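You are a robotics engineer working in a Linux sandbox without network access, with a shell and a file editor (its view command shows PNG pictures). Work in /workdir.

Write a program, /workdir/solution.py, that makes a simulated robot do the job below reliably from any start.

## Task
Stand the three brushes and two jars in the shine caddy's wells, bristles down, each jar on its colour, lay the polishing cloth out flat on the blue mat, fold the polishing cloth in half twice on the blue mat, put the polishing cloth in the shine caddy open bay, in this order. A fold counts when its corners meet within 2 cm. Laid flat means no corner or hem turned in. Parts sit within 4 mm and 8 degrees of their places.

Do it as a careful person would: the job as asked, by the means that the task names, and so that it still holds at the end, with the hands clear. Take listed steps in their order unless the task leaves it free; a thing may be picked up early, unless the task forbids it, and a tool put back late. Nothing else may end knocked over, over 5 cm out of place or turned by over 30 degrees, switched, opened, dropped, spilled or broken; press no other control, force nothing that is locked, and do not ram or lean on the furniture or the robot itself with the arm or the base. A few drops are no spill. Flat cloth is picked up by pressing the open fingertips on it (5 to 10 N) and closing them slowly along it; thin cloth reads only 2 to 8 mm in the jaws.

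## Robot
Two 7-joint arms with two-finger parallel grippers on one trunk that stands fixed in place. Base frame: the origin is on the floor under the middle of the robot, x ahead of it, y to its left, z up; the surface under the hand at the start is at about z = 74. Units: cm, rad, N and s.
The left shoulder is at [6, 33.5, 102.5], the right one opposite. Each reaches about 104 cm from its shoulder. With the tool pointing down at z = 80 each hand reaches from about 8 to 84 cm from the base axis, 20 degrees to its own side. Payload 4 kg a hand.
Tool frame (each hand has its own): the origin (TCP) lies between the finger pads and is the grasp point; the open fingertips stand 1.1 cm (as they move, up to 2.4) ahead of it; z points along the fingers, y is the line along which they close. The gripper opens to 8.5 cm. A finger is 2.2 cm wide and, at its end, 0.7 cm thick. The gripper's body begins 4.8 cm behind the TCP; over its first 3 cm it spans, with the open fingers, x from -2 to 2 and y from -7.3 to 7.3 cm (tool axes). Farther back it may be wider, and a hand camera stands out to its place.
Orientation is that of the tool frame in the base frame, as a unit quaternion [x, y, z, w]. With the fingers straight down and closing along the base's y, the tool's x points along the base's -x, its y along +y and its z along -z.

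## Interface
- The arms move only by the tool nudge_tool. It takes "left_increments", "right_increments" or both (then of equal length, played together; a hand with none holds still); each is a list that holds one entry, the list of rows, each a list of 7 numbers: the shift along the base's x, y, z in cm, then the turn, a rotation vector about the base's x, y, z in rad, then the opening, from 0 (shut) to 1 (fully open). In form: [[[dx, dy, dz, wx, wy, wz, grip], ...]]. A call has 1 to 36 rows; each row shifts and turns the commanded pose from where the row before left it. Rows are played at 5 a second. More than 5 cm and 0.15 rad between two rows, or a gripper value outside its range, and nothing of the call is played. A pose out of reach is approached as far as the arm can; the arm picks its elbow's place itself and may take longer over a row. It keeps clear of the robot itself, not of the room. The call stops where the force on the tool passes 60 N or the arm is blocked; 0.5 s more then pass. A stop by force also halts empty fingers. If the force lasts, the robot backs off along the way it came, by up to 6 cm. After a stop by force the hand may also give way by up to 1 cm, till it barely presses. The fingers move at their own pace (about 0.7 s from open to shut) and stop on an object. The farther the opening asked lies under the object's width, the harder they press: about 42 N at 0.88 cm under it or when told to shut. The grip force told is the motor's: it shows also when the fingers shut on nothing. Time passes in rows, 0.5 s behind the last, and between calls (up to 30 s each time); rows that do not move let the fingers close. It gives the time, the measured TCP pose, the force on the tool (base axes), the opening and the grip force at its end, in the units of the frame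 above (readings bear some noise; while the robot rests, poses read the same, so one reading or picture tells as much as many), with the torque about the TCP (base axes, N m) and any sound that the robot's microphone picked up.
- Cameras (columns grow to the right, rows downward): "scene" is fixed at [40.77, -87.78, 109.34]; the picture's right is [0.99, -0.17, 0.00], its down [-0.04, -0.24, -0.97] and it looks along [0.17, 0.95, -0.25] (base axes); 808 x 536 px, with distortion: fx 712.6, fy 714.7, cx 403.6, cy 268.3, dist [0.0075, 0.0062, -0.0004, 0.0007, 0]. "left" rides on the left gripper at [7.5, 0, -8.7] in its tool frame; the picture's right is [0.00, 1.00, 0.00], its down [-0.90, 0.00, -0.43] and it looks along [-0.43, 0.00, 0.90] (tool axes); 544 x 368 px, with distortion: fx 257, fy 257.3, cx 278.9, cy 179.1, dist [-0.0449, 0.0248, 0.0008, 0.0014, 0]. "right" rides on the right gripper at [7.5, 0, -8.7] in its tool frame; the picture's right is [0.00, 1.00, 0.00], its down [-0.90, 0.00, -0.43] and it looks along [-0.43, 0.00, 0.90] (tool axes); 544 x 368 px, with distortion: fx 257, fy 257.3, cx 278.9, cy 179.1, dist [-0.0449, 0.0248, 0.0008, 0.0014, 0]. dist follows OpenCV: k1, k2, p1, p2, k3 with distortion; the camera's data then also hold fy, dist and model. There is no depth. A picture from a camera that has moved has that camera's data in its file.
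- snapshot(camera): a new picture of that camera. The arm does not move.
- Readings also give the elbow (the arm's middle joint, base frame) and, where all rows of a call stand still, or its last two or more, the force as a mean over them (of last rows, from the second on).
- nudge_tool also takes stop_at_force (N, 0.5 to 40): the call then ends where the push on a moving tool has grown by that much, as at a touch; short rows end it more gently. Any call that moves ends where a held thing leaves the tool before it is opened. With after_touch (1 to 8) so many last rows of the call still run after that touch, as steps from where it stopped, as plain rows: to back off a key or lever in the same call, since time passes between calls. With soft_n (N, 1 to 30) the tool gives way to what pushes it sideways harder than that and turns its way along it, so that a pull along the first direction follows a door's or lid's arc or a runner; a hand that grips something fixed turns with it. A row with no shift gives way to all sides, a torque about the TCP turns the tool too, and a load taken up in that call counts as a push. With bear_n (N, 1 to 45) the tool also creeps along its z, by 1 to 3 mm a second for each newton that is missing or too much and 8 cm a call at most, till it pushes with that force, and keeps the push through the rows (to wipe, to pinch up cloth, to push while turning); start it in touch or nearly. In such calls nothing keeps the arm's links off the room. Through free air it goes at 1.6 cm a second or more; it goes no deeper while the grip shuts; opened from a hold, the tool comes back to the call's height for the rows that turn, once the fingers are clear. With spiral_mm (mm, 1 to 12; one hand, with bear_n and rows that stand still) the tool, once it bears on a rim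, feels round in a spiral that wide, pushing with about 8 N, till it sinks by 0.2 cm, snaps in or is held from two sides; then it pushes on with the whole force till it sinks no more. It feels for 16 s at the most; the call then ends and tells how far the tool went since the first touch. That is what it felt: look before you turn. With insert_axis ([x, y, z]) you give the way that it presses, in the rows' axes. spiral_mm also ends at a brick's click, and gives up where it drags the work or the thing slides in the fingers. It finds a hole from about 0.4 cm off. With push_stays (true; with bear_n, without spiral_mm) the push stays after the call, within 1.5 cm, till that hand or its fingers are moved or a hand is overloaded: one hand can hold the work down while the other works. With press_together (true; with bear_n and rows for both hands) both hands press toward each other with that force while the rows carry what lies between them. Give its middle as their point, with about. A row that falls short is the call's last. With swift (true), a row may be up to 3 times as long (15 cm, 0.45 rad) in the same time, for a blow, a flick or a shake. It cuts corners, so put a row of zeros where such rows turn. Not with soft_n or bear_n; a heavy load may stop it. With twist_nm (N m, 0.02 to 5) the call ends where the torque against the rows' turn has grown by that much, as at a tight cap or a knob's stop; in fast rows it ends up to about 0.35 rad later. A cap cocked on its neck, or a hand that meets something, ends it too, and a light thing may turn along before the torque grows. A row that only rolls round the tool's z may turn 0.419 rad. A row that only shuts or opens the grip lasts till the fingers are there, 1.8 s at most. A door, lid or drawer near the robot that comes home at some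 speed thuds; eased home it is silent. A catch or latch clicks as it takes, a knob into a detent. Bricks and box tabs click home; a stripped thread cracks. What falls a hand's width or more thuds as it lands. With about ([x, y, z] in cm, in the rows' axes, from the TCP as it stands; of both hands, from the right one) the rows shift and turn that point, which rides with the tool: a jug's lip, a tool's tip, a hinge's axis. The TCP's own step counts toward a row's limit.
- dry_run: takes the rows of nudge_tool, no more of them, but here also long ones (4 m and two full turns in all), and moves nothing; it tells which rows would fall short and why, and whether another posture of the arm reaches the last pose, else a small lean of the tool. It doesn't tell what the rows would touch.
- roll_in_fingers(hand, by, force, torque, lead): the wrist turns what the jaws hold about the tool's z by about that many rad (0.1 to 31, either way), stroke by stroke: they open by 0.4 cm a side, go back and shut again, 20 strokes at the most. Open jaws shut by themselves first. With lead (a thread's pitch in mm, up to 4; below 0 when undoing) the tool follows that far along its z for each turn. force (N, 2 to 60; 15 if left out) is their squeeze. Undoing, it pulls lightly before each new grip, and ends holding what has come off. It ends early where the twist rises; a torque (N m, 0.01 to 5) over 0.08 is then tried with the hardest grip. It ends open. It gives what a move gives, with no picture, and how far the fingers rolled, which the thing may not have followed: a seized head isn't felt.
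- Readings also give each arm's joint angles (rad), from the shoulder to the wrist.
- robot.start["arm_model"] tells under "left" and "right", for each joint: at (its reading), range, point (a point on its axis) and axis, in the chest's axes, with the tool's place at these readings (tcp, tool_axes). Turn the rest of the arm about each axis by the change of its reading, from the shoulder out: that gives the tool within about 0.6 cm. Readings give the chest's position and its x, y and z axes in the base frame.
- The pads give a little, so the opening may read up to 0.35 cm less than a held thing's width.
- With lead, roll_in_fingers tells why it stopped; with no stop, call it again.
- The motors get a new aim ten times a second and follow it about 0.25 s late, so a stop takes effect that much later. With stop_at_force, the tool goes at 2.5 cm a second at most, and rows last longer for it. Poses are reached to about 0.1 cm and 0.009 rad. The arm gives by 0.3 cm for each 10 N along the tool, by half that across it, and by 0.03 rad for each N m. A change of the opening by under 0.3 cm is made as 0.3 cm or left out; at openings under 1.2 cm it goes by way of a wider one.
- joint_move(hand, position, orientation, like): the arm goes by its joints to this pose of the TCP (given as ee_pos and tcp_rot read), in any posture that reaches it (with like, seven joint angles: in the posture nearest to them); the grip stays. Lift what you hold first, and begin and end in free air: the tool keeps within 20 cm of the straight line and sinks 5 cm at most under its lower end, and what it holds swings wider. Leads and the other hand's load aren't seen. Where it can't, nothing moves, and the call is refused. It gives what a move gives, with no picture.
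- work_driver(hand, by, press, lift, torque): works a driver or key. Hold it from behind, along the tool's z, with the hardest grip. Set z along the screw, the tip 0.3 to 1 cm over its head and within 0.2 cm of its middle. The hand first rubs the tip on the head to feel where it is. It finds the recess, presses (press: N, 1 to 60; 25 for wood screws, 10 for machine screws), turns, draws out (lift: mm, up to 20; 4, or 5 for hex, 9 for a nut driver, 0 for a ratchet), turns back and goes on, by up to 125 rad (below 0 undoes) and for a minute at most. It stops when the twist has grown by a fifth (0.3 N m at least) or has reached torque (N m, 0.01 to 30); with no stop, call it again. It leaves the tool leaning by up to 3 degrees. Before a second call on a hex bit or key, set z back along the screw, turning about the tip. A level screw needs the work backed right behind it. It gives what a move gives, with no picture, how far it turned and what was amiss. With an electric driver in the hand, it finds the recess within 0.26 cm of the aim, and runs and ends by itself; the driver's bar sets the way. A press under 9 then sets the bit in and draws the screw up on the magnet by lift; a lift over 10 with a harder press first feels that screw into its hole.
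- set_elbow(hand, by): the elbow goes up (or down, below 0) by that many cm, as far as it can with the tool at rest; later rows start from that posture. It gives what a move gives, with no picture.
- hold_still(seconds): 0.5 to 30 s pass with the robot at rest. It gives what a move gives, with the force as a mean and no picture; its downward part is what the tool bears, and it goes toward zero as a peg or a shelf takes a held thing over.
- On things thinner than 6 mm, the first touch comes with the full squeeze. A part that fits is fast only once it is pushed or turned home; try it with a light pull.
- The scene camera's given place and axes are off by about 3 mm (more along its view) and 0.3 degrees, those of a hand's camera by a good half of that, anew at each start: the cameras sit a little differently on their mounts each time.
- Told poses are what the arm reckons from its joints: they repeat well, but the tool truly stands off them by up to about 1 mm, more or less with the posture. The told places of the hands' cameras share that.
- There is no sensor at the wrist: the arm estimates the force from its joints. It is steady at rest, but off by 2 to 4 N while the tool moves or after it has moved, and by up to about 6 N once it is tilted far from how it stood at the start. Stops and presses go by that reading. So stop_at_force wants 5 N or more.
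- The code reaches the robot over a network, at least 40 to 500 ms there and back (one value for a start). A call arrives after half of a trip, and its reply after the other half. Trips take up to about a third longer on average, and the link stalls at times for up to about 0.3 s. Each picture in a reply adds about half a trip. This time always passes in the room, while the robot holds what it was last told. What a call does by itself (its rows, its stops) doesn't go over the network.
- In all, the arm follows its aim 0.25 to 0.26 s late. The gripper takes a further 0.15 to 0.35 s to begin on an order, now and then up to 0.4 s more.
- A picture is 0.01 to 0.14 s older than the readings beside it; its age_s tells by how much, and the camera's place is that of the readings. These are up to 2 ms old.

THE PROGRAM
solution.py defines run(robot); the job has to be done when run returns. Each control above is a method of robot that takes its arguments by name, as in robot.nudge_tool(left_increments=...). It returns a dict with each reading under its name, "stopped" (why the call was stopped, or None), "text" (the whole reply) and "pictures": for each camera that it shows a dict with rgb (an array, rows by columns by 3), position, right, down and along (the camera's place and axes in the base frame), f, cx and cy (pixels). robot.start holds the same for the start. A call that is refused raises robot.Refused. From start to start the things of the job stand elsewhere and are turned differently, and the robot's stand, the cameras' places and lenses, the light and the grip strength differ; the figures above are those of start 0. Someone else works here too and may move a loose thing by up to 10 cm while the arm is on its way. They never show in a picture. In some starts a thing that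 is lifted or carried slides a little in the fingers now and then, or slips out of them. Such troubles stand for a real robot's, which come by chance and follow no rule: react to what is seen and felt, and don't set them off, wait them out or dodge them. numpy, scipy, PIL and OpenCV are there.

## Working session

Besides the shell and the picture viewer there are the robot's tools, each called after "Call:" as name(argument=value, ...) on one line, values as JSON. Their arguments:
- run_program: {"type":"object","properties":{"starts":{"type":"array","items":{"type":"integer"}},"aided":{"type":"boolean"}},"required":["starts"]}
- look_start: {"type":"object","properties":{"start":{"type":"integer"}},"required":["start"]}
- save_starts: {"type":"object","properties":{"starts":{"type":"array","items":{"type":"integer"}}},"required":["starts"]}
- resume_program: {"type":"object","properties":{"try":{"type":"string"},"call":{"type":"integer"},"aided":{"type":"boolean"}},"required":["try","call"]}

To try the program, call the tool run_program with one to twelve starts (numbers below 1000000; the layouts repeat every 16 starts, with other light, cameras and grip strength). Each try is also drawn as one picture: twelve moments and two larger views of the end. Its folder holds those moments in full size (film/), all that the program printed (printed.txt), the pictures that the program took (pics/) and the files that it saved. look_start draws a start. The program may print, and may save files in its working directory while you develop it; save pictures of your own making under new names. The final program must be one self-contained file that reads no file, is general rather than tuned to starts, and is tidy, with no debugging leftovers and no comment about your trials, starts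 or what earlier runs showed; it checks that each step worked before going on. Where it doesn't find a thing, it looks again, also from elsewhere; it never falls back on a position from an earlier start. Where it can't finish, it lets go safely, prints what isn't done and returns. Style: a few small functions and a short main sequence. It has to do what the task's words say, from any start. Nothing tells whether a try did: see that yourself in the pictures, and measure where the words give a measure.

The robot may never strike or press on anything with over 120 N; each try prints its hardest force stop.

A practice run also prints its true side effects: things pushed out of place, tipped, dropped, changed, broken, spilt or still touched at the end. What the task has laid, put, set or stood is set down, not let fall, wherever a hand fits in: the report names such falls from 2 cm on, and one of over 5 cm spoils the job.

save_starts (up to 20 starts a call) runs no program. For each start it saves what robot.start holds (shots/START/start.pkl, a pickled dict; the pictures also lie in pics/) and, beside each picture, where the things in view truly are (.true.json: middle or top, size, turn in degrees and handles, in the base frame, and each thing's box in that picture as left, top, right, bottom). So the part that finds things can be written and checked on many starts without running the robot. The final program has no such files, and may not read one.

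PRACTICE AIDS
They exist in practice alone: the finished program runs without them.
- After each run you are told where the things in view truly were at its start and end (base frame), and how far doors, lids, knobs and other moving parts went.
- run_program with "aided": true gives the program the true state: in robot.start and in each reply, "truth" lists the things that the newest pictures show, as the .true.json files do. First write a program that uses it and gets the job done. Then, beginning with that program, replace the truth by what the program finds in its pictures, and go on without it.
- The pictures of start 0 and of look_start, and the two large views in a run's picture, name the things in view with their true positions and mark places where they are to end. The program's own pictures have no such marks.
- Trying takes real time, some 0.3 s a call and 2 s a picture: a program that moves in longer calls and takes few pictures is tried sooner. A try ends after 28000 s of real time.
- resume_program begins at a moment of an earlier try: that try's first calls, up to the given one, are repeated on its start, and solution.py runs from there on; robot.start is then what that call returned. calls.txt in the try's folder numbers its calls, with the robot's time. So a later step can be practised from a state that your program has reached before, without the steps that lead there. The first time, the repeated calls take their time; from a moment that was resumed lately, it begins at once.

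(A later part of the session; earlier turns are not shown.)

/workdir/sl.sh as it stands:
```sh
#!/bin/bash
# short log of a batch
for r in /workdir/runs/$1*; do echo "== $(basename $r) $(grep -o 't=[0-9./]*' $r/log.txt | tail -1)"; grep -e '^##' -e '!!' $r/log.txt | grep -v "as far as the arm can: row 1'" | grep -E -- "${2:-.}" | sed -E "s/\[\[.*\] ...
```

```bash
cd /workdir; grep -H -E '^(Trying|Stopped)' runs/109*/log.txt; ./sl.sh 109 'STEP|CUT' 400; wc -l src/*.py solution.py
```

```text
runs/109_start120/log.txt:Trying again: the shine brush slipped out of the fingers.
runs/109_start121/log.txt:Trying again: the hands cannot get there.
runs/109_start123/log.txt:Trying again: the cloth slipped out of the fingers.
runs/109_start128/log.txt:Trying again: the dauber brush slipped out of the fingers.
runs/109_start128/log.txt:Trying again: the fingers met something on their way to the shine brush.
runs/109_start130/log.txt:Trying again: the jar slipped out of the fingers.
runs/109_start132/log.txt:Trying again: the hands cannot get there.
== 109_start120 t=652.2/1687
STEP parts done;STEP None;STEP near;STEP pat;STEP centre;STEP flat;STEP fold_across;STEP fold_sideways;STEP done;

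== 109_start121 t=951.5/2592
STEP parts done;STEP None;STEP left;STEP pat;STEP flat;STEP fold_across;STEP fold_sideways;STEP done;

== 109_start122 t=798.1/2075
STEP parts done;STEP None;STEP near;STEP pat;STEP left;STEP pat;STEP flat;STEP fold_across;STEP fold_sideways;STEP done;

== 109_start123 t=891.3/2222
STEP parts done;STEP None;STEP left;STEP near;STEP None;STEP left;STEP pat;STEP flat;STEP fold_across;STEP fold_sideways;STEP done;

== 109_start124 t=1456.4/3410
STEP parts done;STEP None;STEP near;STEP pat;STEP right;STEP pat;STEP near;STEP pat;STEP left;STEP pat;STEP near;STEP pat;STEP flat;STEP fold_across;STEP fold_sideways;CUT;

== 109_start125 t=735.4/2036
STEP parts done;STEP None;STEP left;STEP pat;STEP centre;STEP flat;STEP fold_across;STEP fold_sideways;STEP done;

== 109_start126 t=632.8/1593
STEP parts done;STEP None;STEP near;STEP pat;STEP flat;STEP fold_across;STEP fold_sideways;STEP done;

== 109_start127 t=1342.6/3720
STEP parts done;STEP None;STEP left;STEP near;STEP pat;STEP centre;STEP pat;STEP left;STEP pat;STEP right;STEP pat;STEP left;STEP pat;STEP flat;STEP fold_across;STEP fold_sideways;STEP done;

== 109_start128 t=620.8/1570
STEP parts done;STEP None;STEP left;STEP pat;STEP flat;STEP fold_across;STEP fold_sideways;STEP done;

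== 109_start129 t=677.6/1732
STEP parts done;STEP None;STEP near;STEP pat;STEP centre;STEP flat;STEP fold_across;STEP fold_sideways;STEP done;

== 109_start130 t=983.2/2720
STEP parts done;STEP None;STEP near;STEP pat;STEP centre;STEP near;STEP pat;STEP flat;STEP fold_across;STEP fold_sideways;STEP done;

== 109_start132 t=1451.3/3692
STEP parts done;STEP None;STEP right;STEP left;STEP pat;STEP right;STEP pat;STEP left;STEP centre;STEP pat;STEP flat;STEP fold_across;STEP None;CUT;

   535 src/cloth.py
   314 src/fold.py
   200 src/motion.py
   265 src/parts.py
   147 src/shapes.py
    66 src/vision.py
  1601 solution.py
  3128 total
```

```bash
cd /workdir; cat src/fold.py
```

```text
# ---------------------------------------------------------------- folding the cloth and putting it away

OVERHANG = 1.95
DROOP_RADIUS = 2.3
GRIP_TILT = 76
LAID_LENGTH = CLOTH_LONG - 0.5


class End:
    """An end of the cloth that is taken by its faces: at both corners, or by the right hand alone at the left one."""

    def __init__(self, width, hands):
        self.width, self.hands = width, hands
        self.aside = {"left": width / 2 - 2.4, "right": (1.6 - width / 2) * (1 if hands == HANDS else -1)}
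        self.lean = {"left": 48, "right": np.clip(40 - 1.4 * width, 5, 18) if hands == HANDS else 20}

    def pose(self, middle, height, tilt, yaw=0, gap=None, apart=0):
        """The hands with their pads in a plane tilted away from the robot; the middle may differ between the hands."""
        along, poses = at(np.sin(np.radians(tilt)) * heading(yaw), -np.cos(np.radians(tilt))), {}
        for hand, spot in zip(HANDS, np.broadcast_to(middle, (2, 2))):
            tips = at(spot + (self.aside[hand] + np.sign(self.aside[hand]) * apart) * heading(yaw + 90), MAT + height)
            turn = aim(yaw - 90 * SIDE[hand], self.lean[hand], tilt * SIDE[hand])
            poses[hand] = (*tips_at(tips - 1.1 * np.sin(np.radians(self.lean[hand])) * along, turn), gap)
        return {hand: poses[hand] for hand in self.hands}

    def reachable(self, middle, height, tilt, yaw=0):
        """The same, tilted farther if the arms need it."""
        poses = [self.pose(middle, height, tilt + more, yaw) for more in range(40)]
        return next((pose for pose in poses if all(reaches(hand, *pose[hand][:2]) for hand in pose)), poses[-1])

    def is_held(self, arms, layers):
        return all(holds_cloth(arms, hand, 0.085 + 0.05 * layers) for hand in self.hands)

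    def leave(self, arms, middle, height, tilt, yaw=0):
        """Opens the fingers a little and draws them back off the cloth."""
        arms.move({hand: (None, None, 1.5) for hand in self.hands}, rest=1)
        back = middle - 3.5 * np.sin(np.radians(tilt + 10)) * heading(yaw)
        reach(arms, self.pose(back, height + 3 * np.cos(np.radians(tilt)), tilt, yaw), step=1)
        reach(arms, self.pose(back + 3 * heading(yaw), 18, 15, yaw, apart=4))


def beyond_edge(mat, ahead, y):
    """The spots of the left and the right hand at this or these distances beyond the table's edge."""
    return np.column_stack([mat.edge + np.broadcast_to(ahead, 2), [y, y]])


def jutting(picture, mat, y):
    """How much cloth juts over the table's edge around this y, measured along its droop."""
    bends = np.arange(0, 5, 0.05) / DROOP_RADIUS
    curve = [mat.edge, y, MAT - DROOP_RADIUS] + DROOP_RADIUS * np.column_stack([-np.sin(bends), 0 * bends, np.cos(bends)])
    return 0.05 * np.median(green(sample(picture, [curve + [0, aside, 0] for aside in np.arange(-0.8, 0.9, 0.1)])).sum(1))


def look_from_edge(arms, mat, y):
    """The cloth as seen from straight above the table's edge."""
    return look_at_cloth(arms, mat, np.array([mat.edge + 10, y]))


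def sides_at_edge(cloth, mat):
    """The y of the cloth's left and right side where it crosses the table's edge."""
    sides = cloth.outline[cloth.outline[:, 0] < max(mat.edge + 1, cloth.outline[:, 0].min() + 3), 1]
    return np.array([sides.max(), sides.min()])


def overhangs(cloth, mat, length=0):
    """How far the cloth's near end juts over the table's edge on the left and the right; its length tells of a droop."""
    rim, frame = cloth.outline, cloth.frame()
    seen = [rim[np.abs(rim[:, 1] - y) < 0.5, 0].min(initial=frame[0, 0]) for y in frame[1:3, 1] + [-2, 2]]
    return mat.edge - np.minimum(seen, frame[[0, 3], 0] - length)


def slide_to_edge(arms, mat, cloth):
    """Slides the flat cloth till its near hem juts evenly over the table's edge; the cloth as it then lies."""
    for _ in range(5):
        frame, juts = cloth.frame(), overhangs(cloth, mat, LAID_LENGTH)
        near, far = frame[1:3].mean(0), frame[[0, 3]].mean(0)
        shift, askew = juts.mean() - OVERHANG + 0.2, bearing([22, juts[0] - juts[1]])
        print("## overhang", juts, (mat.edge - frame[1:3, 0]).round(2))
        if juts.min() > 1.45 and juts.max() < 2.4:
            return cloth
        if shift < -0.1:
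            slide(arms, near + 4.5 * unit(far - near), np.array([shift - 0.3, 24 * np.radians(askew)]), -askew)
        else:
            slide(arms, far + 3.8 * unit(near - far), np.array([shift + 0.2 if abs(askew) < 2 else 4, 0]))
        cloth = look_from_edge(arms, mat, near[1])
    raise Failed("the cloth could not be slid to the table's edge")


def scoop(arms, mat, end, y, layers):
    """Lifts the end that juts over the table's edge with the lower fingers, strokes out its corners and grips it."""
    wide, push = 4.4 + 0.6 * layers, 0.2 * layers

    def pose(ahead, lower, gap, tilt=GRIP_TILT, inset=2.6 * (layers < 4)):
        """The lower fingertips this far beyond the table's edge and this high above it."""
        lead = 2.4 - tip_ahead(gap) + gap / 2 * np.cos(np.radians(GRIP_TILT))
        return end.pose(beyond_edge(mat, ahead + lead, y), lower + 0.47 * gap, tilt, 0, gap, -inset)

    park_arms(arms, mat)
    reach(arms, pose(7, 13, wide, 40), pose(4, 5, wide), pose(-3.6, 1, wide, 80), step=3)
    reach(arms, pose(-3.7, -3, wide), pose(-0.3, -3, wide), rest=1, step=1.2)
    reach(arms, *[pose(*stop) for stop in np.linspace((-0.3, -3, wide), (-0.5, 0.9, 2.6), 8)], pose(push - 0.5, 0.9, 2.6), rest=1, step=0.5)
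    arms.move({hand: (arms.place[hand] - 0.3 * UP, None, 0.5 + 0.2 * layers) for hand in end.hands}, rest=2)
    reach(arms, {hand: (place,) for hand, (place, _, _) in pose(push - 0.5, 0.6, 2.6, inset=0).items()}, step=0.5, rest=1)
    arms.move({hand: (None, None, 0) for hand in end.hands}, rest=2)


def take_end(arms, mat, cloth, layers, hands=HANDS):
    """Grips all layers of the end that juts over the table's edge; that end and the y of its middle."""
    for _ in range(3):
        sides = sides_at_edge(cloth, mat)
        end, y = End(sides[0] - sides[1], hands), sides.mean()
        scoop(arms, mat, end, y, layers)
        print("## w", arms.width("left"), arms.width("right"), "juts", overhangs(cloth, mat), "sides", sides)
        meet(arms, "gripped")
        if end.is_held(arms, layers):
            return end, y
        end.leave(arms, beyond_edge(mat, 0.2 * layers, y), 2.2, GRIP_TILT)
        cloth = look_from_edge(arms, mat, y)
    raise Failed("the fingers did not get all layers")


def fold_across(arms, mat, cloth):
    """Draws the cloth up over the table's edge till only its far hem juts out, and lays the near hem back on that."""
    end, depths = take_end(arms, mat, cloth, 1)[0], overhangs(cloth, mat, LAID_LENGTH) - 0.2
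    y, far = min(9, mat.left - 13.5), CLOTH_LONG - depths - 3.9

    def follow(*stops, **options):
        reach(arms, *[end.reachable(beyond_edge(mat, ahead, y), height, tilt) for ahead, height, tilt in stops], **options)

    for tolerance in np.arange(0.5, 0.8, 0.04):
        follow((2.5, 7, 60), (4, 20, 30), (-2.7, 34, 10), step=2, rest=3)
        follow((-2.7, 26, 10), (5, 23, 5), (12, 19, 5), (20, 11, 5), step=1.5)
        follow((far, 7, 5), step=0.8, rest=1)
        follow((21, 12, 8), (13.6, 12.9, 8), (7.7, 9.6, 25), step=1.5, rest=1)
        sides = sides_at_edge(Cloth(arms.look("left"), mat), mat)
        follow((3.5, 5.5, 50), (1.5, 4, 70), step=1.2, rest=1)
        juts = np.array([jutting(arms.look(hand), mat, y + SIDE[hand] * (end.width / 2 - 4)) for hand in HANDS])
        print("## juts", juts, "sides", sides)
        meet(arms, "half")
        if np.abs(juts - OVERHANG - 0.05).max() < tolerance and abs(np.ptp(sides) - end.width) < 2:
            goal = beyond_edge(mat, depths - juts - [0.25, 0.75], sides.mean())
            reach(arms, end.pose(goal, 1.8, 70), step=0.8, rest=1)
            meet(arms, "down")
            end.leave(arms, goal, 1.8, 70)
            return look_from_edge(arms, mat, y)
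        far += np.clip(0.5 * (juts.mean() - OVERHANG) + 0.7 * (juts - juts.mean()), -1.5, 1.5)
    raise Failed("the cloth's far hem did not come to lie at the table's edge")


def pinch_rim(arms, grips, inward, gap, slope=0):
    """Each hand sets its open fingertips across the cloth's rim, pins it with the inner one and draws the outer one up."""
    reach(arms, {hand: (tcp_over(spot, turn, gap) + 7 * UP, turn, gap) for hand, (spot, turn) in grips.items()})
    for hand, (spot, turn) in grips.items():
        touch(arms, hand, spot, turn, gap, 3.5)
    arms.move(*[{hand: (arms.place[hand] + (gap - left) / 2 * at(inward, -slope) - 0.15 * UP, None, left) for hand in grips}
                for left in [*np.linspace(gap, 1.2, 5), 0]], rest=1)
    print("## w", [arms.width(hand) for hand in grips])
    reach(arms, {hand: (arms.place[hand] + 1.5 * UP,) for hand in grips})


def fold_sideways(arms, mat, cloth):
    """Takes the doubled cloth by the ends of its left side and lays that on the right side."""
    frame, juts = cloth.frame(), overhangs(cloth, mat)
    take_end(arms, mat, cloth, 2, ("right",))
    pinch_rim(arms, {"left": (frame[0] - [1.7, 0.9], aim(0, 25))}, heading(-90), 3.2)
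    meet(arms, "pinched")
    starts = np.array([fingertips(arms, hand)[:2] for hand in HANDS])
    goals = starts + [0.7 * (juts[0] - juts[1]) - 0.45, 4 - CLOTH_SHORT]

    def pose(share, height, roll):
        turns = (aim(0, 25, np.clip(roll - 90, 0, 20)),
                 Rotation.from_euler("xyz", [roll, 14, 20 - 35 * share], degrees=True) * aim(90, 0, -90))
        return {hand: tips_at(at(spot, MAT + height), turn) for hand, spot, turn in zip(HANDS, starts + share * (goals - starts), turns)}

    reach(arms, pose(0.13, 5, 45), pose(0.5, 8.5, 90), step=1.2, rest=1)
    meet(arms, "top")
    rim = Cloth(arms.look("left"), mat).outline
    far, near = (rim[np.abs(rim[:, 0] - x) < 1, 1].min(initial=y + 2) for x, y in zip((starts[0, 0] - 2, mat.near + 1.5), frame[[3, 2], 1]))
    print("## lower", near, far)
    goals[:, 1] = far + 1.8, near + 1.2
    reach(arms, pose(0.82, 6, 130), pose(1, 2.2, 160), step=1.2, rest=1)
    meet(arms, "down2")
    arms.move({"left": (None, None, 2.6), "right": (None, None, 1.5)}, rest=1)
    reach(arms, {hand: (arms.place[hand] - 3.5 * arms.turn[hand].apply(UP),) for hand in HANDS}, step=1)
    reach(arms, {"left": (arms.place["left"] + [0, 14, 14], aim(0, 20)), "right": (at([mat.edge, near - 6], MAT + 16), aim(0, 50))})
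    return look_from_edge(arms, mat, near + 6)


def lay_packet(arms, end, spot, floor, yaw, height):
    """Lowers the hanging folded cloth and draws it towards the robot till the end held is over the spot."""
    stops = (13, 20, 15), (13, 14, 15), (10.8, 12, 20), (4.5, 5.8, 26), (0, height, 28)
    poses = [end.reachable(spot + ahead * heading(yaw), floor - MAT + height, tilt, yaw) for ahead, height, tilt in stops]
    reach(arms, poses[0], ease=True, step=3, rest=3)
    meet(arms, "hang")
    reach(arms, *poses[1:], step=1.2, rest=1)
    meet(arms, "laid")


def rest_on_mat(arms, mat, cloth):
    """Moves the folded cloth from the table's edge wholly on to the mat, lets it rest there and takes it up again."""
    end, y = take_end(arms, mat, cloth, 4)
    reach(arms, *[end.pose(beyond_edge(mat, ahead, y), height, tilt) for ahead, height, tilt in ((3.5, 5.5, 70), (9, 12, 42), (13, 21, 15))], step=2)
    spot = np.array([mat.near + 4.3, mat.middle[1] + 2])
    lay_packet(arms, end, spot, MAT, 0, 1.4)
    arms.move({hand: (None, None, 1.6) for hand in HANDS}, rest=12)
    meet(arms, "rest")
    arms.move({hand: (None, None, 0) for hand in HANDS}, rest=2)
    print("## w", arms.width("left"), arms.width("right"))
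    if not end.is_held(arms, 4):
        end.leave(arms, spot, 1.4, 28)
        raise Failed("the fingers did not get all layers")
    reach(arms, end.pose(spot + [4, 0], 9, 24), end.pose(spot + [10, 0], 22, 15), step=2)
    return end


def lay_in_bay(arms, end, caddy):
    """Carries the hanging folded cloth over the caddy and lays it in the open bay."""
    reach(arms, end.reachable(spot_on(caddy, BAY_MIDDLE + 8, 0), 25, 15, caddy[3]), ease=True, step=3, rest=1)
    picture = arms.look("right")
    fits = [CADDY.fit([picture], caddy, 0.6), *CADDY.find([picture], [TABLE], caddy, half=(30, 30))]
    print("## caddy again", [(pose - caddy, agreement) for pose, agreement in fits])
    caddy = max([(caddy, 0.25), *fits], key=lambda fit: fit[1])[0]
    spot, floor = spot_on(caddy, BAY_MIDDLE - 4.8, 0), caddy[2] + CADDY_FLOOR
    lay_packet(arms, end, spot, floor, caddy[3], 2.2)
    end.leave(arms, spot, floor - MAT + 2.2, 28, caddy[3])


def has_size(cloth, long, short):
    """Whether the outline is a clean oblong of about this size, as it is where the folded layers cover each other."""
    frame = cloth.frame()
    excess = sides_of(frame) - [long, short, long, short]
    return -1.8 < excess.min() and excess.max() < 1.35 and cloth.distance(frame).max() < 1.8


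def lies_in_bay(arms, mat, caddy):
    reach(arms, {"left": park("left", mat)})
    caddy, picture = view_caddy(arms, caddy)
    cloth = Cloth(picture, mat, caddy[2] + CADDY_FLOOR + 0.6)
    inside = (cloth.outline - spot_on(caddy, BAY_MIDDLE, 0)) @ axes_of(caddy).T
    print("## in bay", inside.min(0), inside.max(0))
    meet(arms, "bay")
    show_box(cloth, "bay")
    return np.all(np.abs(inside) < [BAY_LONG / 2 + 0.5, BAY_WIDE / 2 + 0.5]) and has_size(cloth, CLOTH_LONG / 2, CLOTH_SHORT / 2)


def fetch_from_bay(arms, mat, caddy):
    """Brings a cloth that has come undone in the bay back to the mat."""
    if pinch(arms, "right", spot_on(caddy, BAY_MIDDLE, 0), aim(caddy[3], 10), 5, height=5):
        reach(arms, {"right": (at(arms.place["right"], MAT + 34), aim(0, 35))})
    set_down(arms, mat)


def fold_twice(arms, mat, cloth):
    """Folds the flat cloth in half and in half again; the cloth as it then lies."""
    cloth = slide_to_edge(arms, mat, cloth)
    for fold, width in ((fold_across, CLOTH_SHORT), (fold_sideways, CLOTH_SHORT / 2)):
        cloth = fold(arms, mat, cloth)
        print("## STEP", fold.__name__)
        meet(arms, "folded")
        show_box(cloth, "folded")
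        if not has_size(cloth, CLOTH_LONG / 2, width):
            raise Failed("the cloth's corners do not meet")
    return cloth


def stow_cloth(arms, mat, caddy):
    """Lays the cloth flat, folds it and puts it in the bay; begins again with the laying where a step goes wrong."""
    for _ in range(4):
        cloth = spread(arms, mat)
        try:
            cloth = fold_twice(arms, mat, cloth)
            caddy = view_caddy(arms, caddy)[0]
            lay_in_bay(arms, rest_on_mat(arms, mat, cloth), caddy)
            if lies_in_bay(arms, mat, caddy):
                return
            fetch_from_bay(arms, mat, caddy)
        except Failed as trouble:
            print(f"Trying again: {trouble}.")
            set_down(arms, mat)
    raise Failed("the cloth could not be folded and put in the bay")


# ---------------------------------------------------------------- the job

def get_ready(arms):
    """Finds the mat and checks the hand cameras against the jaws and the table's edge; the mat."""
    arms.turn_cameras_up()
    arms.move({"right": ([50, -38, 102], aim(30, 30))})
    mat = find_mat(arms)
    centre_cameras(arms, mat)
    feel_edge(arms, mat)
    print("## mat", mat.middle, mat.left, mat.near, mat.edge, arms.camera_shift)
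    reach(arms, {"left": park("left", mat)})
    return mat


def run(robot):
    arms, mat = Arms(robot), None
    left_to_do = ["stand the brushes and jars in their wells", "lay the cloth flat, fold it twice and put it in the bay"]
    try:
        mat = get_ready(arms)
        caddy = stand_parts(arms)
        print("## STEP parts done")
        left_to_do.pop(0)
        reach(arms, {"right": park("right", mat)})
        mat.middle[1] = find_mat(arms).middle[1]
        stow_cloth(arms, mat, caddy)
        print("## STEP done")
    except (Failed, robot.Refused) as trouble:
        print(f"Stopped: {trouble}. Not done: {'; '.join(left_to_do)}.")
        if mat:
            set_down(arms, mat)
```

```bash
cd /workdir; cat src/cloth.py
```

```text
# ---------------------------------------------------------------- seeing the cloth

CLOTH_LONG, CLOTH_SHORT = 33.0, 25.7
ROUNDS = 16
ROUGHLY = 2.2
RING = np.array([heading(a) for a in range(0, 360, 4)])


class Mat:
    """The blue mat: the middle of its free part, the y of its left edge, and the x of its and the table's near edges."""

    def __init__(self, middle, left, near, edge):
        self.middle, self.left, self.near, self.edge = np.array(middle, float), left, near, edge

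    def above(self, ahead, aside, height):
        return at(self.middle + [ahead, aside], MAT + height)


class Cloth:
    """The cloth as one picture from above shows it."""

    def __init__(self, picture, mat, z=MAT + 0.15):
        self.plan = Plan(picture, z, mat.middle - [29, 42], (mat.middle[0] + 26, mat.left + 2))
        self.mask = green(self.plan.rgb)
        found = self.plan.outlines(self.mask, 8)
        if not found:
            raise Failed("the cloth is not in sight")
        self.outline, self.rims = found[0], np.vstack(found)

    def around(self, tips, radius):
        """Which points of a ring around each tip lie on the cloth."""
        return self.plan.lookup(self.mask, np.asarray(tips)[..., None, :] + radius * RING)

    def inward(self, tip):
        return unit(RING[self.around(tip, 3.0)].sum(0))

    def tip_along(self, way, near=None):
        """The farthest point along a direction, of the whole outline or of its part near a spot."""
        part = self.outline if near is None else self.rims[np.linalg.norm(self.rims - near, axis=1) < 4]
        if not len(part):
            raise Failed("the cloth's corner is not where it was")
        return part[np.argmax(part @ way)]

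    def corner(self, ahead, aside):
        return self.tip_along(np.array([ahead, aside], float))

    def creases(self):
        """A map of how much the shading changes near each spot of the cloth."""
        shade = np.log(cv2.GaussianBlur(self.plan.rgb[..., 1].astype(np.float32) + 10, (0, 0), 1.5))
        inner = cv2.erode(self.mask.astype(np.uint8), disc(5)).astype(np.float32)
        slope = np.hypot(*np.gradient(shade, self.plan.cell)) * inner
        return cv2.GaussianBlur(slope, (0, 0), 12) / (cv2.GaussianBlur(inner, (0, 0), 12) + 1e-3)

    def bluntness(self, tips):
        """How far the outline at each tip is from that of a square corner."""
        return sum(np.abs(self.around(tips, radius).mean(-1) - 0.26) for radius in (1.5, 3, 4.5))

    def distance(self, spots):
        return np.linalg.norm(np.asarray(spots)[:, None] - self.outline, axis=2).min(1)

    def across(self, ends):
        """The direction from the line between two tips into the cloth."""
        way = heading(bearing(ends["left"] - ends["right"]) + 90)
        return way * np.sign(way @ (self.outline.mean(0) - ends["left"]))

    def doubt(self, ends, length):
        """How unlike a bare hem of that length the outline between two tips is: a true one seldom scores over 3."""
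        tips = np.array([ends["left"], ends["right"]])
        spots = np.linspace(*tips, 14)
        blunt = self.bluntness(tips).sum()
        creased = self.plan.lookup(self.creases(), spots[1:-1] + 1.5 * self.across(ends)).mean()
        return 0.5 * abs(np.linalg.norm(tips[0] - tips[1]) - length) + 0.5 * self.distance(spots).max() + 3 * blunt + 8 * creased

    def frame(self):
        """Where straight lines along the four sides meet: far left, near left, near right and far right."""
        box = cv2.boxPoints(cv2.minAreaRect(self.outline.astype(np.float32)))
        box = sorted(box, key=lambda corner: bearing(corner - box.mean(0)) % 360)
        lines = []
        for start, end in zip(np.roll(box, 1, 0), box):
            along, aside = ((self.outline - (start + end) / 2) @ axes_of([0, 0, 0, bearing(end - start)]).T).T
            side = self.outline[(np.abs(along) < 0.38 * np.linalg.norm(end - start)) & (np.abs(aside) < 3.5)]
            dx, dy, x, y = cv2.fitLine((side if len(side) > 9 else np.array([start, end])).astype(np.float32), cv2.DIST_L1, 0, 0.01, 0.01)[:, 0]
            lines.append(np.cross([x, y, 1], [x + dx, y + dy, 1]))
        meetings = np.cross(lines, np.roll(lines, -1, 0))
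        return meetings[:, :2] / meetings[:, 2:]


def park(hand, mat):
    """Beside the mat, looking across it."""
    return [50, mat.middle[1] + 30 * SIDE[hand], 102], aim(-30 * SIDE[hand], 30), OPEN


def survey(arms, hand, spot, height=36):
    """A picture from above the spot with the fingers out of the way."""
    yaw = np.clip(bearing(spot - shoulder(hand)[:2]), -20, 20)
    reach(arms, {hand: (at(spot - 0.36 * height * heading(yaw), MAT + height), aim(yaw, 30), OPEN)})
    return arms.look(hand)


def table_edge(picture, near, y):
    """The x of the strongest step in colour in front of the mat."""
    plan = Plan(picture, TABLE, (near - 9, y - 15), (near - 1, y + 15))
    shade = np.log(cv2.GaussianBlur(plan.rgb, (0, 0), 1) + 10.0)
    return plan.xy[0, np.linalg.norm(np.median(shade[:, 4:] - shade[:, :-4], 0), axis=1).argmax() + 2, 0]


def find_mat(arms):
    for spot in ([70, 8], [66, 16], [66, -2]):
        picture = survey(arms, "left", np.array(spot, float))
        plan = Plan(picture, MAT, (42, -35), (100, 50), 0.2)
        for outline in plan.outlines(blue(plan.rgb), 300):
            size = np.ptp(outline, axis=0)
            print("## blue", outline.min(0), outline.max(0))
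            if 33 < size[0] < 41 and 26 < size[1] < 41:
                side = outline[np.abs(outline[:, 1] - outline[:, 1].max()) < 3]
                right = max(outline[np.abs(outline[:, 0] - x) < 1][:, 1].min() for x in side[:, 0].min() + np.array([3, 8]))
                near, (far, left) = side[:, 0].min(), side.max(0)
                return Mat([(near + far) / 2, (left + right) / 2], left, near, table_edge(picture, near, spot[1]))
    raise Failed("the blue mat was not found")


def centre_cameras(arms, mat):
    """Corrects each hand camera's sideways place so that it sees the jaws on either side of the TCP."""
    reach(arms, {hand: (mat.above(-11, 9 * SIDE[hand], 14), aim(0, 25), 3) for hand in HANDS}, rest=1)
    across = np.arange(0.7, 2.3, 0.01)
    for hand in HANDS:
        picture, edges = arms.look(hand), []
        for side in (1, -1):
            grid = [[x, side * y, tip_ahead(3) - 0.1] for x in np.arange(-0.7, 0.8, 0.1) for y in across]
            shade = np.log(sample(picture, (arms.tcp(hand) + arms.turn[hand].apply(grid)).reshape(15, -1, 3)).max(2) + 12.0).mean(0)
            edges.append(side * across[5 + np.argmax(shade[:-10] - shade[10:])])
        print("## jaws", edges)
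        arms.camera_shift[hand][0] -= np.mean(edges)


def feel_edge(arms, mat):
    """Touches the table's edge and corrects the left camera's place so that it sees the edge there."""
    spot = np.array([mat.edge - 2.6, mat.middle[1] + 8])
    reach(arms, {"left": (at(spot, MAT + 12), aim(), 0.1)}, {"left": (at(spot, TABLE + 1.2),)}, step=3)
    arms.move({"left": (arms.place["left"] + [3, 0, 0],)}, step=0.2, stop_at_force=5)
    print("## felt", arms.tcp("left")[0] + 1.1, "seen", mat.edge, arms.reading["left_ft_force"])
    if arms.reading["stopped"]:
        error = mat.edge - arms.tcp("left")[0] - 1.1
        arms.camera_shift["left"][1] += error
        mat.edge, mat.middle[0] = mat.edge - error, mat.middle[0] - error
    reach(arms, {"left": (at(spot, TABLE + 1.2),)}, {"left": (at(spot, MAT + 14),)}, step=3)


def untwist_arms(arms, mat):
    if any(arms.twisted(hand) for hand in HANDS):
        arms.move({hand: (at(arms.place[hand][:2] + [0, 12 * SIDE[hand]], 102),) for hand in HANDS})
        for hand in filter(arms.twisted, HANDS):
            arms.untwist(hand, *park(hand, mat)[:2])


def park_arms(arms, mat):
    """Both hands beside the mat, with the arms in their usual posture."""
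    untwist_arms(arms, mat)
    reach(arms, {hand: park(hand, mat) for hand in HANDS})
    for hand in HANDS:
        if arms.twisted(hand, 0.8):
            arms.untwist(hand, *park(hand, mat)[:2])


def look_at_cloth(arms, mat, spot=None):
    """The cloth as seen from above a spot, or else from above the middle of the mat."""
    untwist_arms(arms, mat)
    reach(arms, {"right": park("right", mat)})
    return Cloth(survey(arms, "left", mat.middle if spot is None else spot), mat)


# ---------------------------------------------------------------- handling the cloth

def reach(arms, *legs, **options):
    """A move that is finished with raised elbows if the arms fall short, and that must not lose the cloth."""
    if not arms.move(*legs, **options) and arms.fell_short():
        arms.raise_elbows()
        if not arms.move(legs[-1], **options) and arms.fell_short():
            raise Failed("the hands cannot get there")
    if any(arms.gap[hand] == 0 and not holds_cloth(arms, hand) for hand in HANDS):
        raise Failed("the cloth slipped out of the fingers")


def holds_cloth(arms, hand, least=0.05):
    return arms.gap[hand] == 0 and arms.width(hand) > least


def fingertips(arms, hand):
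    return arms.tcp(hand) + tip_ahead(0) * arms.turn[hand].apply(UP)


def tcp_over(spot, turn, gap):
    """TCP at which the lowest part of the fingertips meets the mat at the spot."""
    across, along = turn.apply([1, 0, 0]), turn.apply(UP)
    place = at(spot, MAT) - tip_ahead(gap) * along + 1.1 * np.clip(across[2] / 0.4, -1, 1) * across
    place[2] = MAT - tip_ahead(gap) * along[2] + 1.1 * abs(across[2])
    return place


def touch(arms, hand, spot, turn, gap, height=1.2):
    """Lowers the open fingertips on to the spot from this height."""
    place = tcp_over(spot, turn, gap)
    reach(arms, {hand: (place + height * UP, turn, gap)})
    reach(arms, {hand: (place - 0.8 * UP,)}, step=0.3, stop_at_force=5)
    print("   touch", round(arms.tcp(hand)[2] - place[2], 2))


def pinch(arms, hand, spot, turn, gap=3.2, press=0.2, height=1.2, least=0.05):
    """Presses the open fingertips on the cloth and closes them along it; True if they hold enough of it."""
    touch(arms, hand, spot, turn, gap, height)
    arms.move({hand: (arms.place[hand] - press * UP,)}, {hand: (None, None, 0)}, rest=1)
    arms.move({hand: (arms.place[hand] + (0.5 + press) * UP,)})
    print("## w", hand[0], arms.width(hand))
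    if not holds_cloth(arms, hand, least):
        arms.move({hand: (None, None, gap)}, {hand: (arms.place[hand] + 2 * UP,)})
    return holds_cloth(arms, hand)


def let_go(arms, hands, gap=4.5):
    """Opens the fingers and draws them back, up and outwards."""
    arms.move({hand: (None, None, gap) for hand in hands}, rest=1)
    back = {hand: arms.place[hand] - 4 * arms.turn[hand].apply(UP) + UP for hand in hands}
    reach(arms, {hand: (back[hand],) for hand in hands}, {hand: (back[hand] + [-3, 5 * SIDE[hand], 10],) for hand in hands})


def pinch_turn(hand, spot, inward):
    """A turn of the tool that reaches the spot and closes about across the inward direction."""
    options = []
    for yaw in SIDE[hand] * np.arange(-95, 60, 5):
        lean = least_lean(hand, [at(spot + 4 * unit(spot - shoulder(hand)[:2]), MAT + 8)], yaw, 18)
        if lean < MOST_LEAN:
            options.append((lean + 0.7 * abs(wrap(yaw - bearing(inward), 180)) + 0.1 * abs(yaw + 20 * SIDE[hand]), yaw, lean))
    if not options:
        raise Failed("the cloth lies out of reach")
    return aim(*min(options)[1:])


def take(arms, hand, mat, tip, inward, turn, grips):
    """Looks at a tip of the cloth from close by and tries the grips, each an offset from it and an opening."""
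    for least, (offset, gap) in zip((0.145, 0.145, 0.05), grips):
        reach(arms, {hand: (tcp_over(tip + offset, turn, gap) + 3 * UP - 7 * turn.apply(UP), turn, gap)})
        tip = Cloth(arms.look(hand), mat).tip_along(-inward, tip)
        print("   tip", tip.round(1), inward.round(2), angles(turn).round())
        if pinch(arms, hand, tip + offset, turn, gap, 0.15, 3.5, least):
            return
    raise Failed("the cloth could not be pinched")


def take_tip(arms, hand, mat, cloth, tip):
    """Pinches a tip of the cloth from its two sides."""
    inward = cloth.inward(tip)
    arms.raise_elbows([hand])
    take(arms, hand, mat, tip, inward, pinch_turn(hand, tip, inward), [(1.3 * inward, 3.2), (1.7 * inward, 3.6), (2.2 * inward, 4.2)])


def take_hem_end(arms, hand, mat, cloth, ends):
    """Pinches across a hem at one of its ends, so that the cloth leaves the fingers flat."""
    along, across = unit(ends[OTHER[hand]] - ends[hand]), cloth.across(ends)
    turn, inset = (aim(bearing(along), 25), 0.9) if along[0] > -0.7 else (aim(bearing(-along), 40), 2.0)
    grips = [(inset * along + 0.3 * across, 3.0), ((inset + 0.3) * along + 0.9 * across, 3.4), ((inset + 0.7) * along + 2 * across, 4.0)]
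    take(arms, hand, mat, ends[hand], unit(along + across), turn, grips)


def pair(centre, span, left, right, line=90):
    """Both hands with the given turns, their fingertips this far apart along a line through the centre."""
    half = at(span / 2 * heading(line), 0)
    return {"left": tips_at(centre + half, left), "right": tips_at(centre - half, right)}


def abreast(centre, span, lean, toe_in=25):
    """The hands side by side, leaning away from the robot."""
    return pair(centre, span, aim(-toe_in, lean), aim(toe_in, lean))


def facing(centre, span, tilt, lean=25, line=90):
    """The hands side by side with their pads in one plane, which is tilted away from the robot."""
    return pair(centre, span, aim(line - 180, lean, tilt), aim(line, lean, -tilt), line)


def in_line(centre, span, tilt):
    """The left hand beyond the right one, which is tilted to the left to make room for it."""
    return pair(centre, span, aim(0, 42), aim(0, 25, tilt), 0)


def held_span(arms):
    return np.linalg.norm(fingertips(arms, "left") - fingertips(arms, "right"))


def stretch(arms, pose, full, slack=33):
    """Lifts the cloth to a pose, given as a function of the span, and draws it out; the span that is just slack."""
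    span = np.clip(held_span(arms), 12, min(full, slack))
    reach(arms, {hand: (arms.place[hand] + 6 * UP,) for hand in HANDS}, pose(span), step=3)
    if span < full - 0.3:
        reach(arms, pose(full), step=0.4, stop_at_force=5)
    return held_span(arms) - (1.0 if arms.reading["stopped"] else 0)


def set_down(arms, mat):
    """Lays whatever the hands still hold on the mat and opens them."""
    holders = [hand for hand in HANDS if holds_cloth(arms, hand)][:1]
    others = [hand for hand in HANDS if hand not in holders]
    arms.move({hand: (None, None, 4.5) for hand in others}, rest=1)
    arms.move({hand: (at(arms.place[hand][:2] + [-3, 6 * SIDE[hand]], max(arms.place[hand][2], MAT + 20)),) for hand in others})
    for hand in holders:
        if arms.place[hand][2] > MAT + 9:
            arms.move({hand: (mat.above(-19, 0, 36), aim(-30 * SIDE[hand], 35))}, {hand: (mat.above(4, 0, 12),)}, {hand: (mat.above(4, 0, 4),)}, step=2)
        arms.move({hand: (None, None, 4.5)}, rest=1)
        arms.move({hand: (at(arms.place[hand], MAT + 20),)})


# ---------------------------------------------------------------- laying the cloth out

def lay_sideways(arms, mat, span):
    """Lets the cloth hang from the long edge held and draws it over the mat from left to right."""
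    ahead, left = span / 2 - 14.5, mat.left - mat.middle[1]
    reach(arms, in_line(mat.above(ahead, left - 3, 29), span, 40), step=3)
    reach(arms, in_line(mat.above(ahead, left, 27), span, 40), ease=True, rest=3)
    mark(arms, f"hanging {span:.1f}")
    reach(arms, in_line(mat.above(ahead, left, 23.5), span, 40), in_line(mat.above(ahead, left - 4, 22), span, 35),
          in_line(mat.above(ahead, -7.5, 3.5), span, 25), in_line(mat.above(ahead, -10.5, 1.2), span, 20), step=1.5)
    let_go(arms, HANDS, 2.6)


def lay_towards(arms, mat, span):
    """Lets the cloth hang from the short edge held and draws it over the mat, towards the robot."""
    reach(arms, facing(mat.above(18.5, 0, 35), span, 52), ease=True, rest=3, step=3)
    mark(arms, f"hanging {span:.1f}")
    reach(arms, facing(mat.above(18.5, 0, 31), span, 51), facing(mat.above(14.5, 0, 29.5), span, 46),
          facing(mat.above(0, 0, 15.5), span, 28), facing(mat.above(-12, 0, 3.5), span, 10),
          facing(mat.above(-15.6, 0, 1.0), span, 10), step=1.5)
    let_go(arms, HANDS, 3)


def take_neatest_corner(arms, mat, cloth, tried):
    """Pinches the tip that looks most like a lone corner and has not been tried; the hand that holds it."""
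    tips = cloth.outline[::3]
    flaws = (cloth.bluntness(tips) + cloth.plan.lookup(cloth.creases(), tips)
             + 0.1 * (tips[:, 0] - mat.middle[0] - 14).clip(0) + 9 * (tips[:, 0] < mat.edge + 1))
    tip = next((tip for tip in tips[np.argsort(flaws)] if apart(tip, tried, 4)), tips[0])
    tried.append(tip)
    hand = "left" if tip[1] > mat.middle[1] - 4 else "right"
    reach(arms, {OTHER[hand]: park(OTHER[hand], mat)})
    take_tip(arms, hand, mat, cloth, tip)
    return hand


def trail(arms, hand, mat):
    """Lets the cloth hang from one hand and draws it over the mat, so that its lowest corner trails; the way drawn."""
    side = SIDE[hand]
    reach(arms, {hand: (at(arms.place[hand], max(arms.place[hand][2], MAT + 17)),), OTHER[hand]: park(OTHER[hand], mat)})
    reach(arms, {hand: (mat.above(-13, -8 * side, 45), aim(-45 * side, 45))}, ease=True, rest=4)
    reach(arms, {hand: (mat.above(-8, -5 * side, 38),)}, {hand: (mat.above(16, 9 * side, 16), aim(-40 * side, 42))}, step=2)
    return unit([29, 17 * side])


def take_diagonal(arms, mat, holder):
    """From one tip in a hand to two opposite corners, one in each hand; the span between them."""
    for _ in range(4):
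        way, taker = trail(arms, holder, mat), OTHER[holder]
        yaw = -45 * SIDE[taker]
        reach(arms, {taker: (mat.above(-7, 0, 24) - at(8 * heading(yaw), 0), aim(yaw, 28), OPEN)})
        cloth = Cloth(arms.look(taker), mat)
        tip = cloth.tip_along(-way)
        mark(arms, f"trailed {np.linalg.norm(fingertips(arms, holder) - at(tip, MAT)):.1f}")
        take_tip(arms, taker, mat, cloth, tip)
        span = stretch(arms, lambda span: abreast(mat.above(2, 0, 25), span, 40), 43)
        mark(arms, f"diagonal {span:.1f}")
        if span > 34.8:
            break
        arms.move({holder: (None, None, 4.0)}, rest=1)
        holder = taker
    else:
        raise Failed("the cloth does not open")
    return span


def take_short_edge(arms, mat, span):
    """Lays the cloth down from its diagonal and moves one hand to the corner that is nearer to the other hand."""
    reach(arms, abreast(mat.above(15, 0, 22), span - 1, 42), ease=True, rest=2)
    reach(arms, abreast(mat.above(11, 0, 17), span - 1, 42), abreast(mat.above(-3, 0, 7), span - 2, 42),
          abreast(mat.above(-13, 0, 3), min(span - 2, 2 * (mat.left - mat.middle[1]) - 3), 45), step=2)
    mark(arms, "laid diagonal")
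    tip = max((Cloth(arms.look(hand), mat).corner(1, 0) for hand in HANDS), key=lambda tip: tip[0])
    free = "right" if tip[1] > mat.middle[1] else "left"
    let_go(arms, [free])
    cloth = Cloth(survey(arms, free, mat.middle + [0, 3 * SIDE[free]], 26), mat)
    take_tip(arms, free, mat, cloth, cloth.tip_along(heading(0), tip))
    mark(arms, "took corner")


def open_up(arms, mat, cloth, tried):
    """Works the hands to the ends of a short edge and draws the cloth over the mat, away from the robot."""
    take_short_edge(arms, mat, take_diagonal(arms, mat, take_neatest_corner(arms, mat, cloth, tried)))
    span = stretch(arms, lambda span: abreast(mat.above(-6, 0, 36), span, 40), 33, 18)
    mark(arms, f"edge {span:.1f}")
    reach(arms, abreast(mat.above(-19, 0, 35), span, 20), ease=True, rest=4)
    reach(arms, abreast(mat.above(-19, 0, 31.5), span, 20), abreast(mat.above(-15, 0, 30), span, 20),
          abreast(mat.above(-2, 0, 18), span, 35, 15), abreast(mat.above(11, 0, 5.5), span, 35, 0),
          abreast(mat.above(14.5, 0, 1.8), span, 38, 0), step=1.5)
    let_go(arms, HANDS)


def lay_by_near_hem(arms, mat, cloth, ends):
    for hand in HANDS:
        take_hem_end(arms, hand, mat, cloth, ends)
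    mark(arms, f"took near {held_span(arms):.1f}")
    lay_towards(arms, mat, stretch(arms, lambda span: facing(mat.above(-5, 0, 36), span, 20), CLOTH_SHORT - 4.7))


def lay_by_side_hem(arms, mat, cloth, ends):
    reach(arms, {"left": park("left", mat)})
    take_hem_end(arms, "right", mat, cloth, ends)
    reach(arms, {"right": tips_at(fingertips(arms, "right") + [0, 0, 3.5], aim(0, 25, 40))})
    take_hem_end(arms, "left", mat, cloth, ends)
    mark(arms, f"took side {held_span(arms):.1f}")
    lay_sideways(arms, mat, stretch(arms, lambda span: in_line(mat.above(0, 6, 28), span, 40), CLOTH_LONG - 4.2))


def sides_of(frame):
    return np.linalg.norm(frame - np.roll(frame, -1, 0), axis=1)


def open_share(cloth):
    return area(cloth.outline) / (CLOTH_LONG * CLOTH_SHORT)


def lies_flat(cloth, slack=1.0):
    """Whether the outline is that of the whole cloth, lengthwise, with straight sides and all corners."""
    frame = cloth.frame()
    short = ([CLOTH_LONG, CLOTH_SHORT] - sides_of(frame).reshape(2, 2)) / [1.25, 0.8]
    dents = cloth.distance(np.vstack(np.linspace(frame, np.roll(frame, -1, 0), 12)[2:-2]))
    if slack == 1: print("## flat?", frame.mean(0).round(1), sides_of(frame).round(1), cloth.distance(frame).round(1), dents.max().round(1), round(area(cloth.outline)))
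    return (short.mean(0).max() < slack and short.max() < 1.35 * slack and cloth.distance(frame).max() < 1.3 * slack
            and dents.max() < 0.8 * slack and open_share(cloth) > 1 - 0.06 * slack)


def lies_on(cloth, mat):
    return np.all(np.abs(cloth.frame() - mat.middle) < [19.5, mat.left + 1 - mat.middle[1]])


def slide(arms, spot, shift, by=0):
    """Presses the left hand's open fingertips on the flat cloth and takes it along by a shift and a turn."""
    lean = least_lean("left", [at(spot, MAT + 8), at(spot + shift, MAT + 8)], 0, 5)
    reach(arms, {"left": (tcp_over(spot, aim(-by / 2, lean), 8) + 5 * UP, aim(-by / 2, lean), 8)})
    touch(arms, "left", spot, aim(-by / 2, lean), 8, 2.5)
    start = arms.place["left"] - 0.25 * UP
    reach(arms, {"left": (start,)}, {"left": (start + at(shift, -0.05), aim(by / 2, lean))}, step=0.6, rest=1)
    reach(arms, {"left": (arms.place["left"] + 6 * UP,)})


def look_and_centre(arms, mat):
    """The cloth as seen from above, after drawing it to the middle if it lies nearly flat but juts off the mat."""
    cloth = look_at_cloth(arms, mat)
    mark(arms, "look")
    if lies_flat(cloth, ROUGHLY) and not lies_on(cloth, mat):
        print("## STEP centre"); lies_flat(cloth)
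        shift = mat.middle - cloth.frame().mean(0)
        slide(arms, mat.middle - shift + shift / np.abs(shift / [12, 6.5]).max(), shift)
        cloth = look_at_cloth(arms, mat)
        mark(arms, "look")
    return cloth


def stroke(hand, spot, way):
    """The legs of a stroke in which the shut fingertips skim the cloth and press on the spot, and the leg that lifts them."""
    turn = aim(0, least_lean(hand, [at(spot + [3, 0], MAT + 8)], 0, 5))
    return [{hand: (tcp_over(spot - back * way, turn, 0) + height * UP, turn, 0.1)}
            for back, height in ((2.8, 2.2), (2.6, 0.5), (0.2, 0.5), (0, -0.1), (0, 2.2))]


def smooth_hems(arms, cloth):
    """Strokes outwards across the hems all round the cloth, each hand in turn, while the other one pins it."""
    frame = cloth.frame()
    far, near = frame[[0, 3]].mean(0), frame[1:3].mean(0)
    runs = {"left": [(far, frame[0], 3, -90), (frame[0], frame[1], 7, -90), (near, frame[1], 3, 90)],
            "right": [(frame[3], far, 3, -90), (frame[3], frame[2], 7, 90), (frame[2], near, 3, 90)]}
    strokes = [[stroke(hand, spot, heading(bearing(end - start) + outward)) for start, end, count, outward in runs[hand]
                for spot in np.linspace(start + unit(end - start), end - unit(end - start), count)] for hand in HANDS]
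    turns = [legs for both in zip(*strokes) for legs in both]
    reach(arms, {hand: (place + 6 * UP, turn, gap) for legs in turns[:2] for hand, (place, turn, gap) in legs[0].items()})
    reach(arms, *[leg for legs, before in zip(turns, [[{}], *turns]) for leg in legs[:-1] + before[-1:]], step=1.5)
    reach(arms, {hand: (arms.place[hand] + 7 * UP,) for hand in HANDS})


def best_hem(cloth, mat, stale):
    """The name and the ends of the barest hem within reach, leaving out the stale ones."""
    ends = {"near": {"left": cloth.corner(-1, 1), "right": cloth.corner(-1, -1)},
            "left": {"left": cloth.corner(1, 1), "right": cloth.corner(-1, 1)},
            "right": {"left": cloth.corner(1, -1), "right": cloth.corner(-1, -1)}}
    doubts = {name: cloth.doubt(tips, CLOTH_SHORT - 0.4 if name == "near" else CLOTH_LONG - 0.5) for name, tips in ends.items()}
    print("## doubts", *np.round(list(doubts.values()), 1), stale)
    bare = [name for name, tips in ends.items() if name not in stale and doubts[name] < 4.2
            and mat.edge + 1 < min(tips["left"][0], tips["right"][0]) and tips["right"][0] < mat.middle[0] - 5
            and abs(wrap(bearing(tips["left"] - tips["right"]) - 90 * (name == "near"))) < 35]
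    name = min(bare, key=doubts.get, default=None)
    return name, ends.get(name)


def smooth(arms, mat):
    """Looks at the cloth and, if it is nearly flat, smooths it for as long as that helps; the cloth as it then lies."""
    cloth, before = look_and_centre(arms, mat), 0
    while lies_flat(cloth, ROUGHLY) and open_share(cloth) > before + 0.008:
        print("## STEP pat"); lies_flat(cloth)
        before = open_share(cloth)
        smooth_hems(arms, cloth)
        cloth = look_and_centre(arms, mat)
        if lies_flat(cloth):
            break
    return cloth


def spread(arms, mat):
    """Lifts and lays out the cloth until it lies flat with its long sides pointing away from the robot."""
    tried, stale, hem, before = [], [], None, 0
    for corner_slack in np.linspace(0.75, 1.5, ROUNDS):
        try:
            cloth = smooth(arms, mat)
            if lies_flat(cloth) and lies_on(cloth, mat) and cloth.distance(cloth.frame()).max() < corner_slack:
                print("## STEP flat")
                return cloth
            share = open_share(cloth)
            stale = [] if not hem or share > before + 0.05 else [hem] + stale * (share < 0.88)
            (hem, ends), before = best_hem(cloth, mat, stale), share
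            print(f"## STEP {hem}")
            arms.raise_elbows()
            if hem:
                (lay_by_near_hem if hem == "near" else lay_by_side_hem)(arms, mat, cloth, ends)
            else:
                open_up(arms, mat, cloth, tried)
        except Failed as trouble:
            print(f"Trying again: {trouble}.")
            set_down(arms, mat)
    raise Failed("the cloth could not be laid flat")
```

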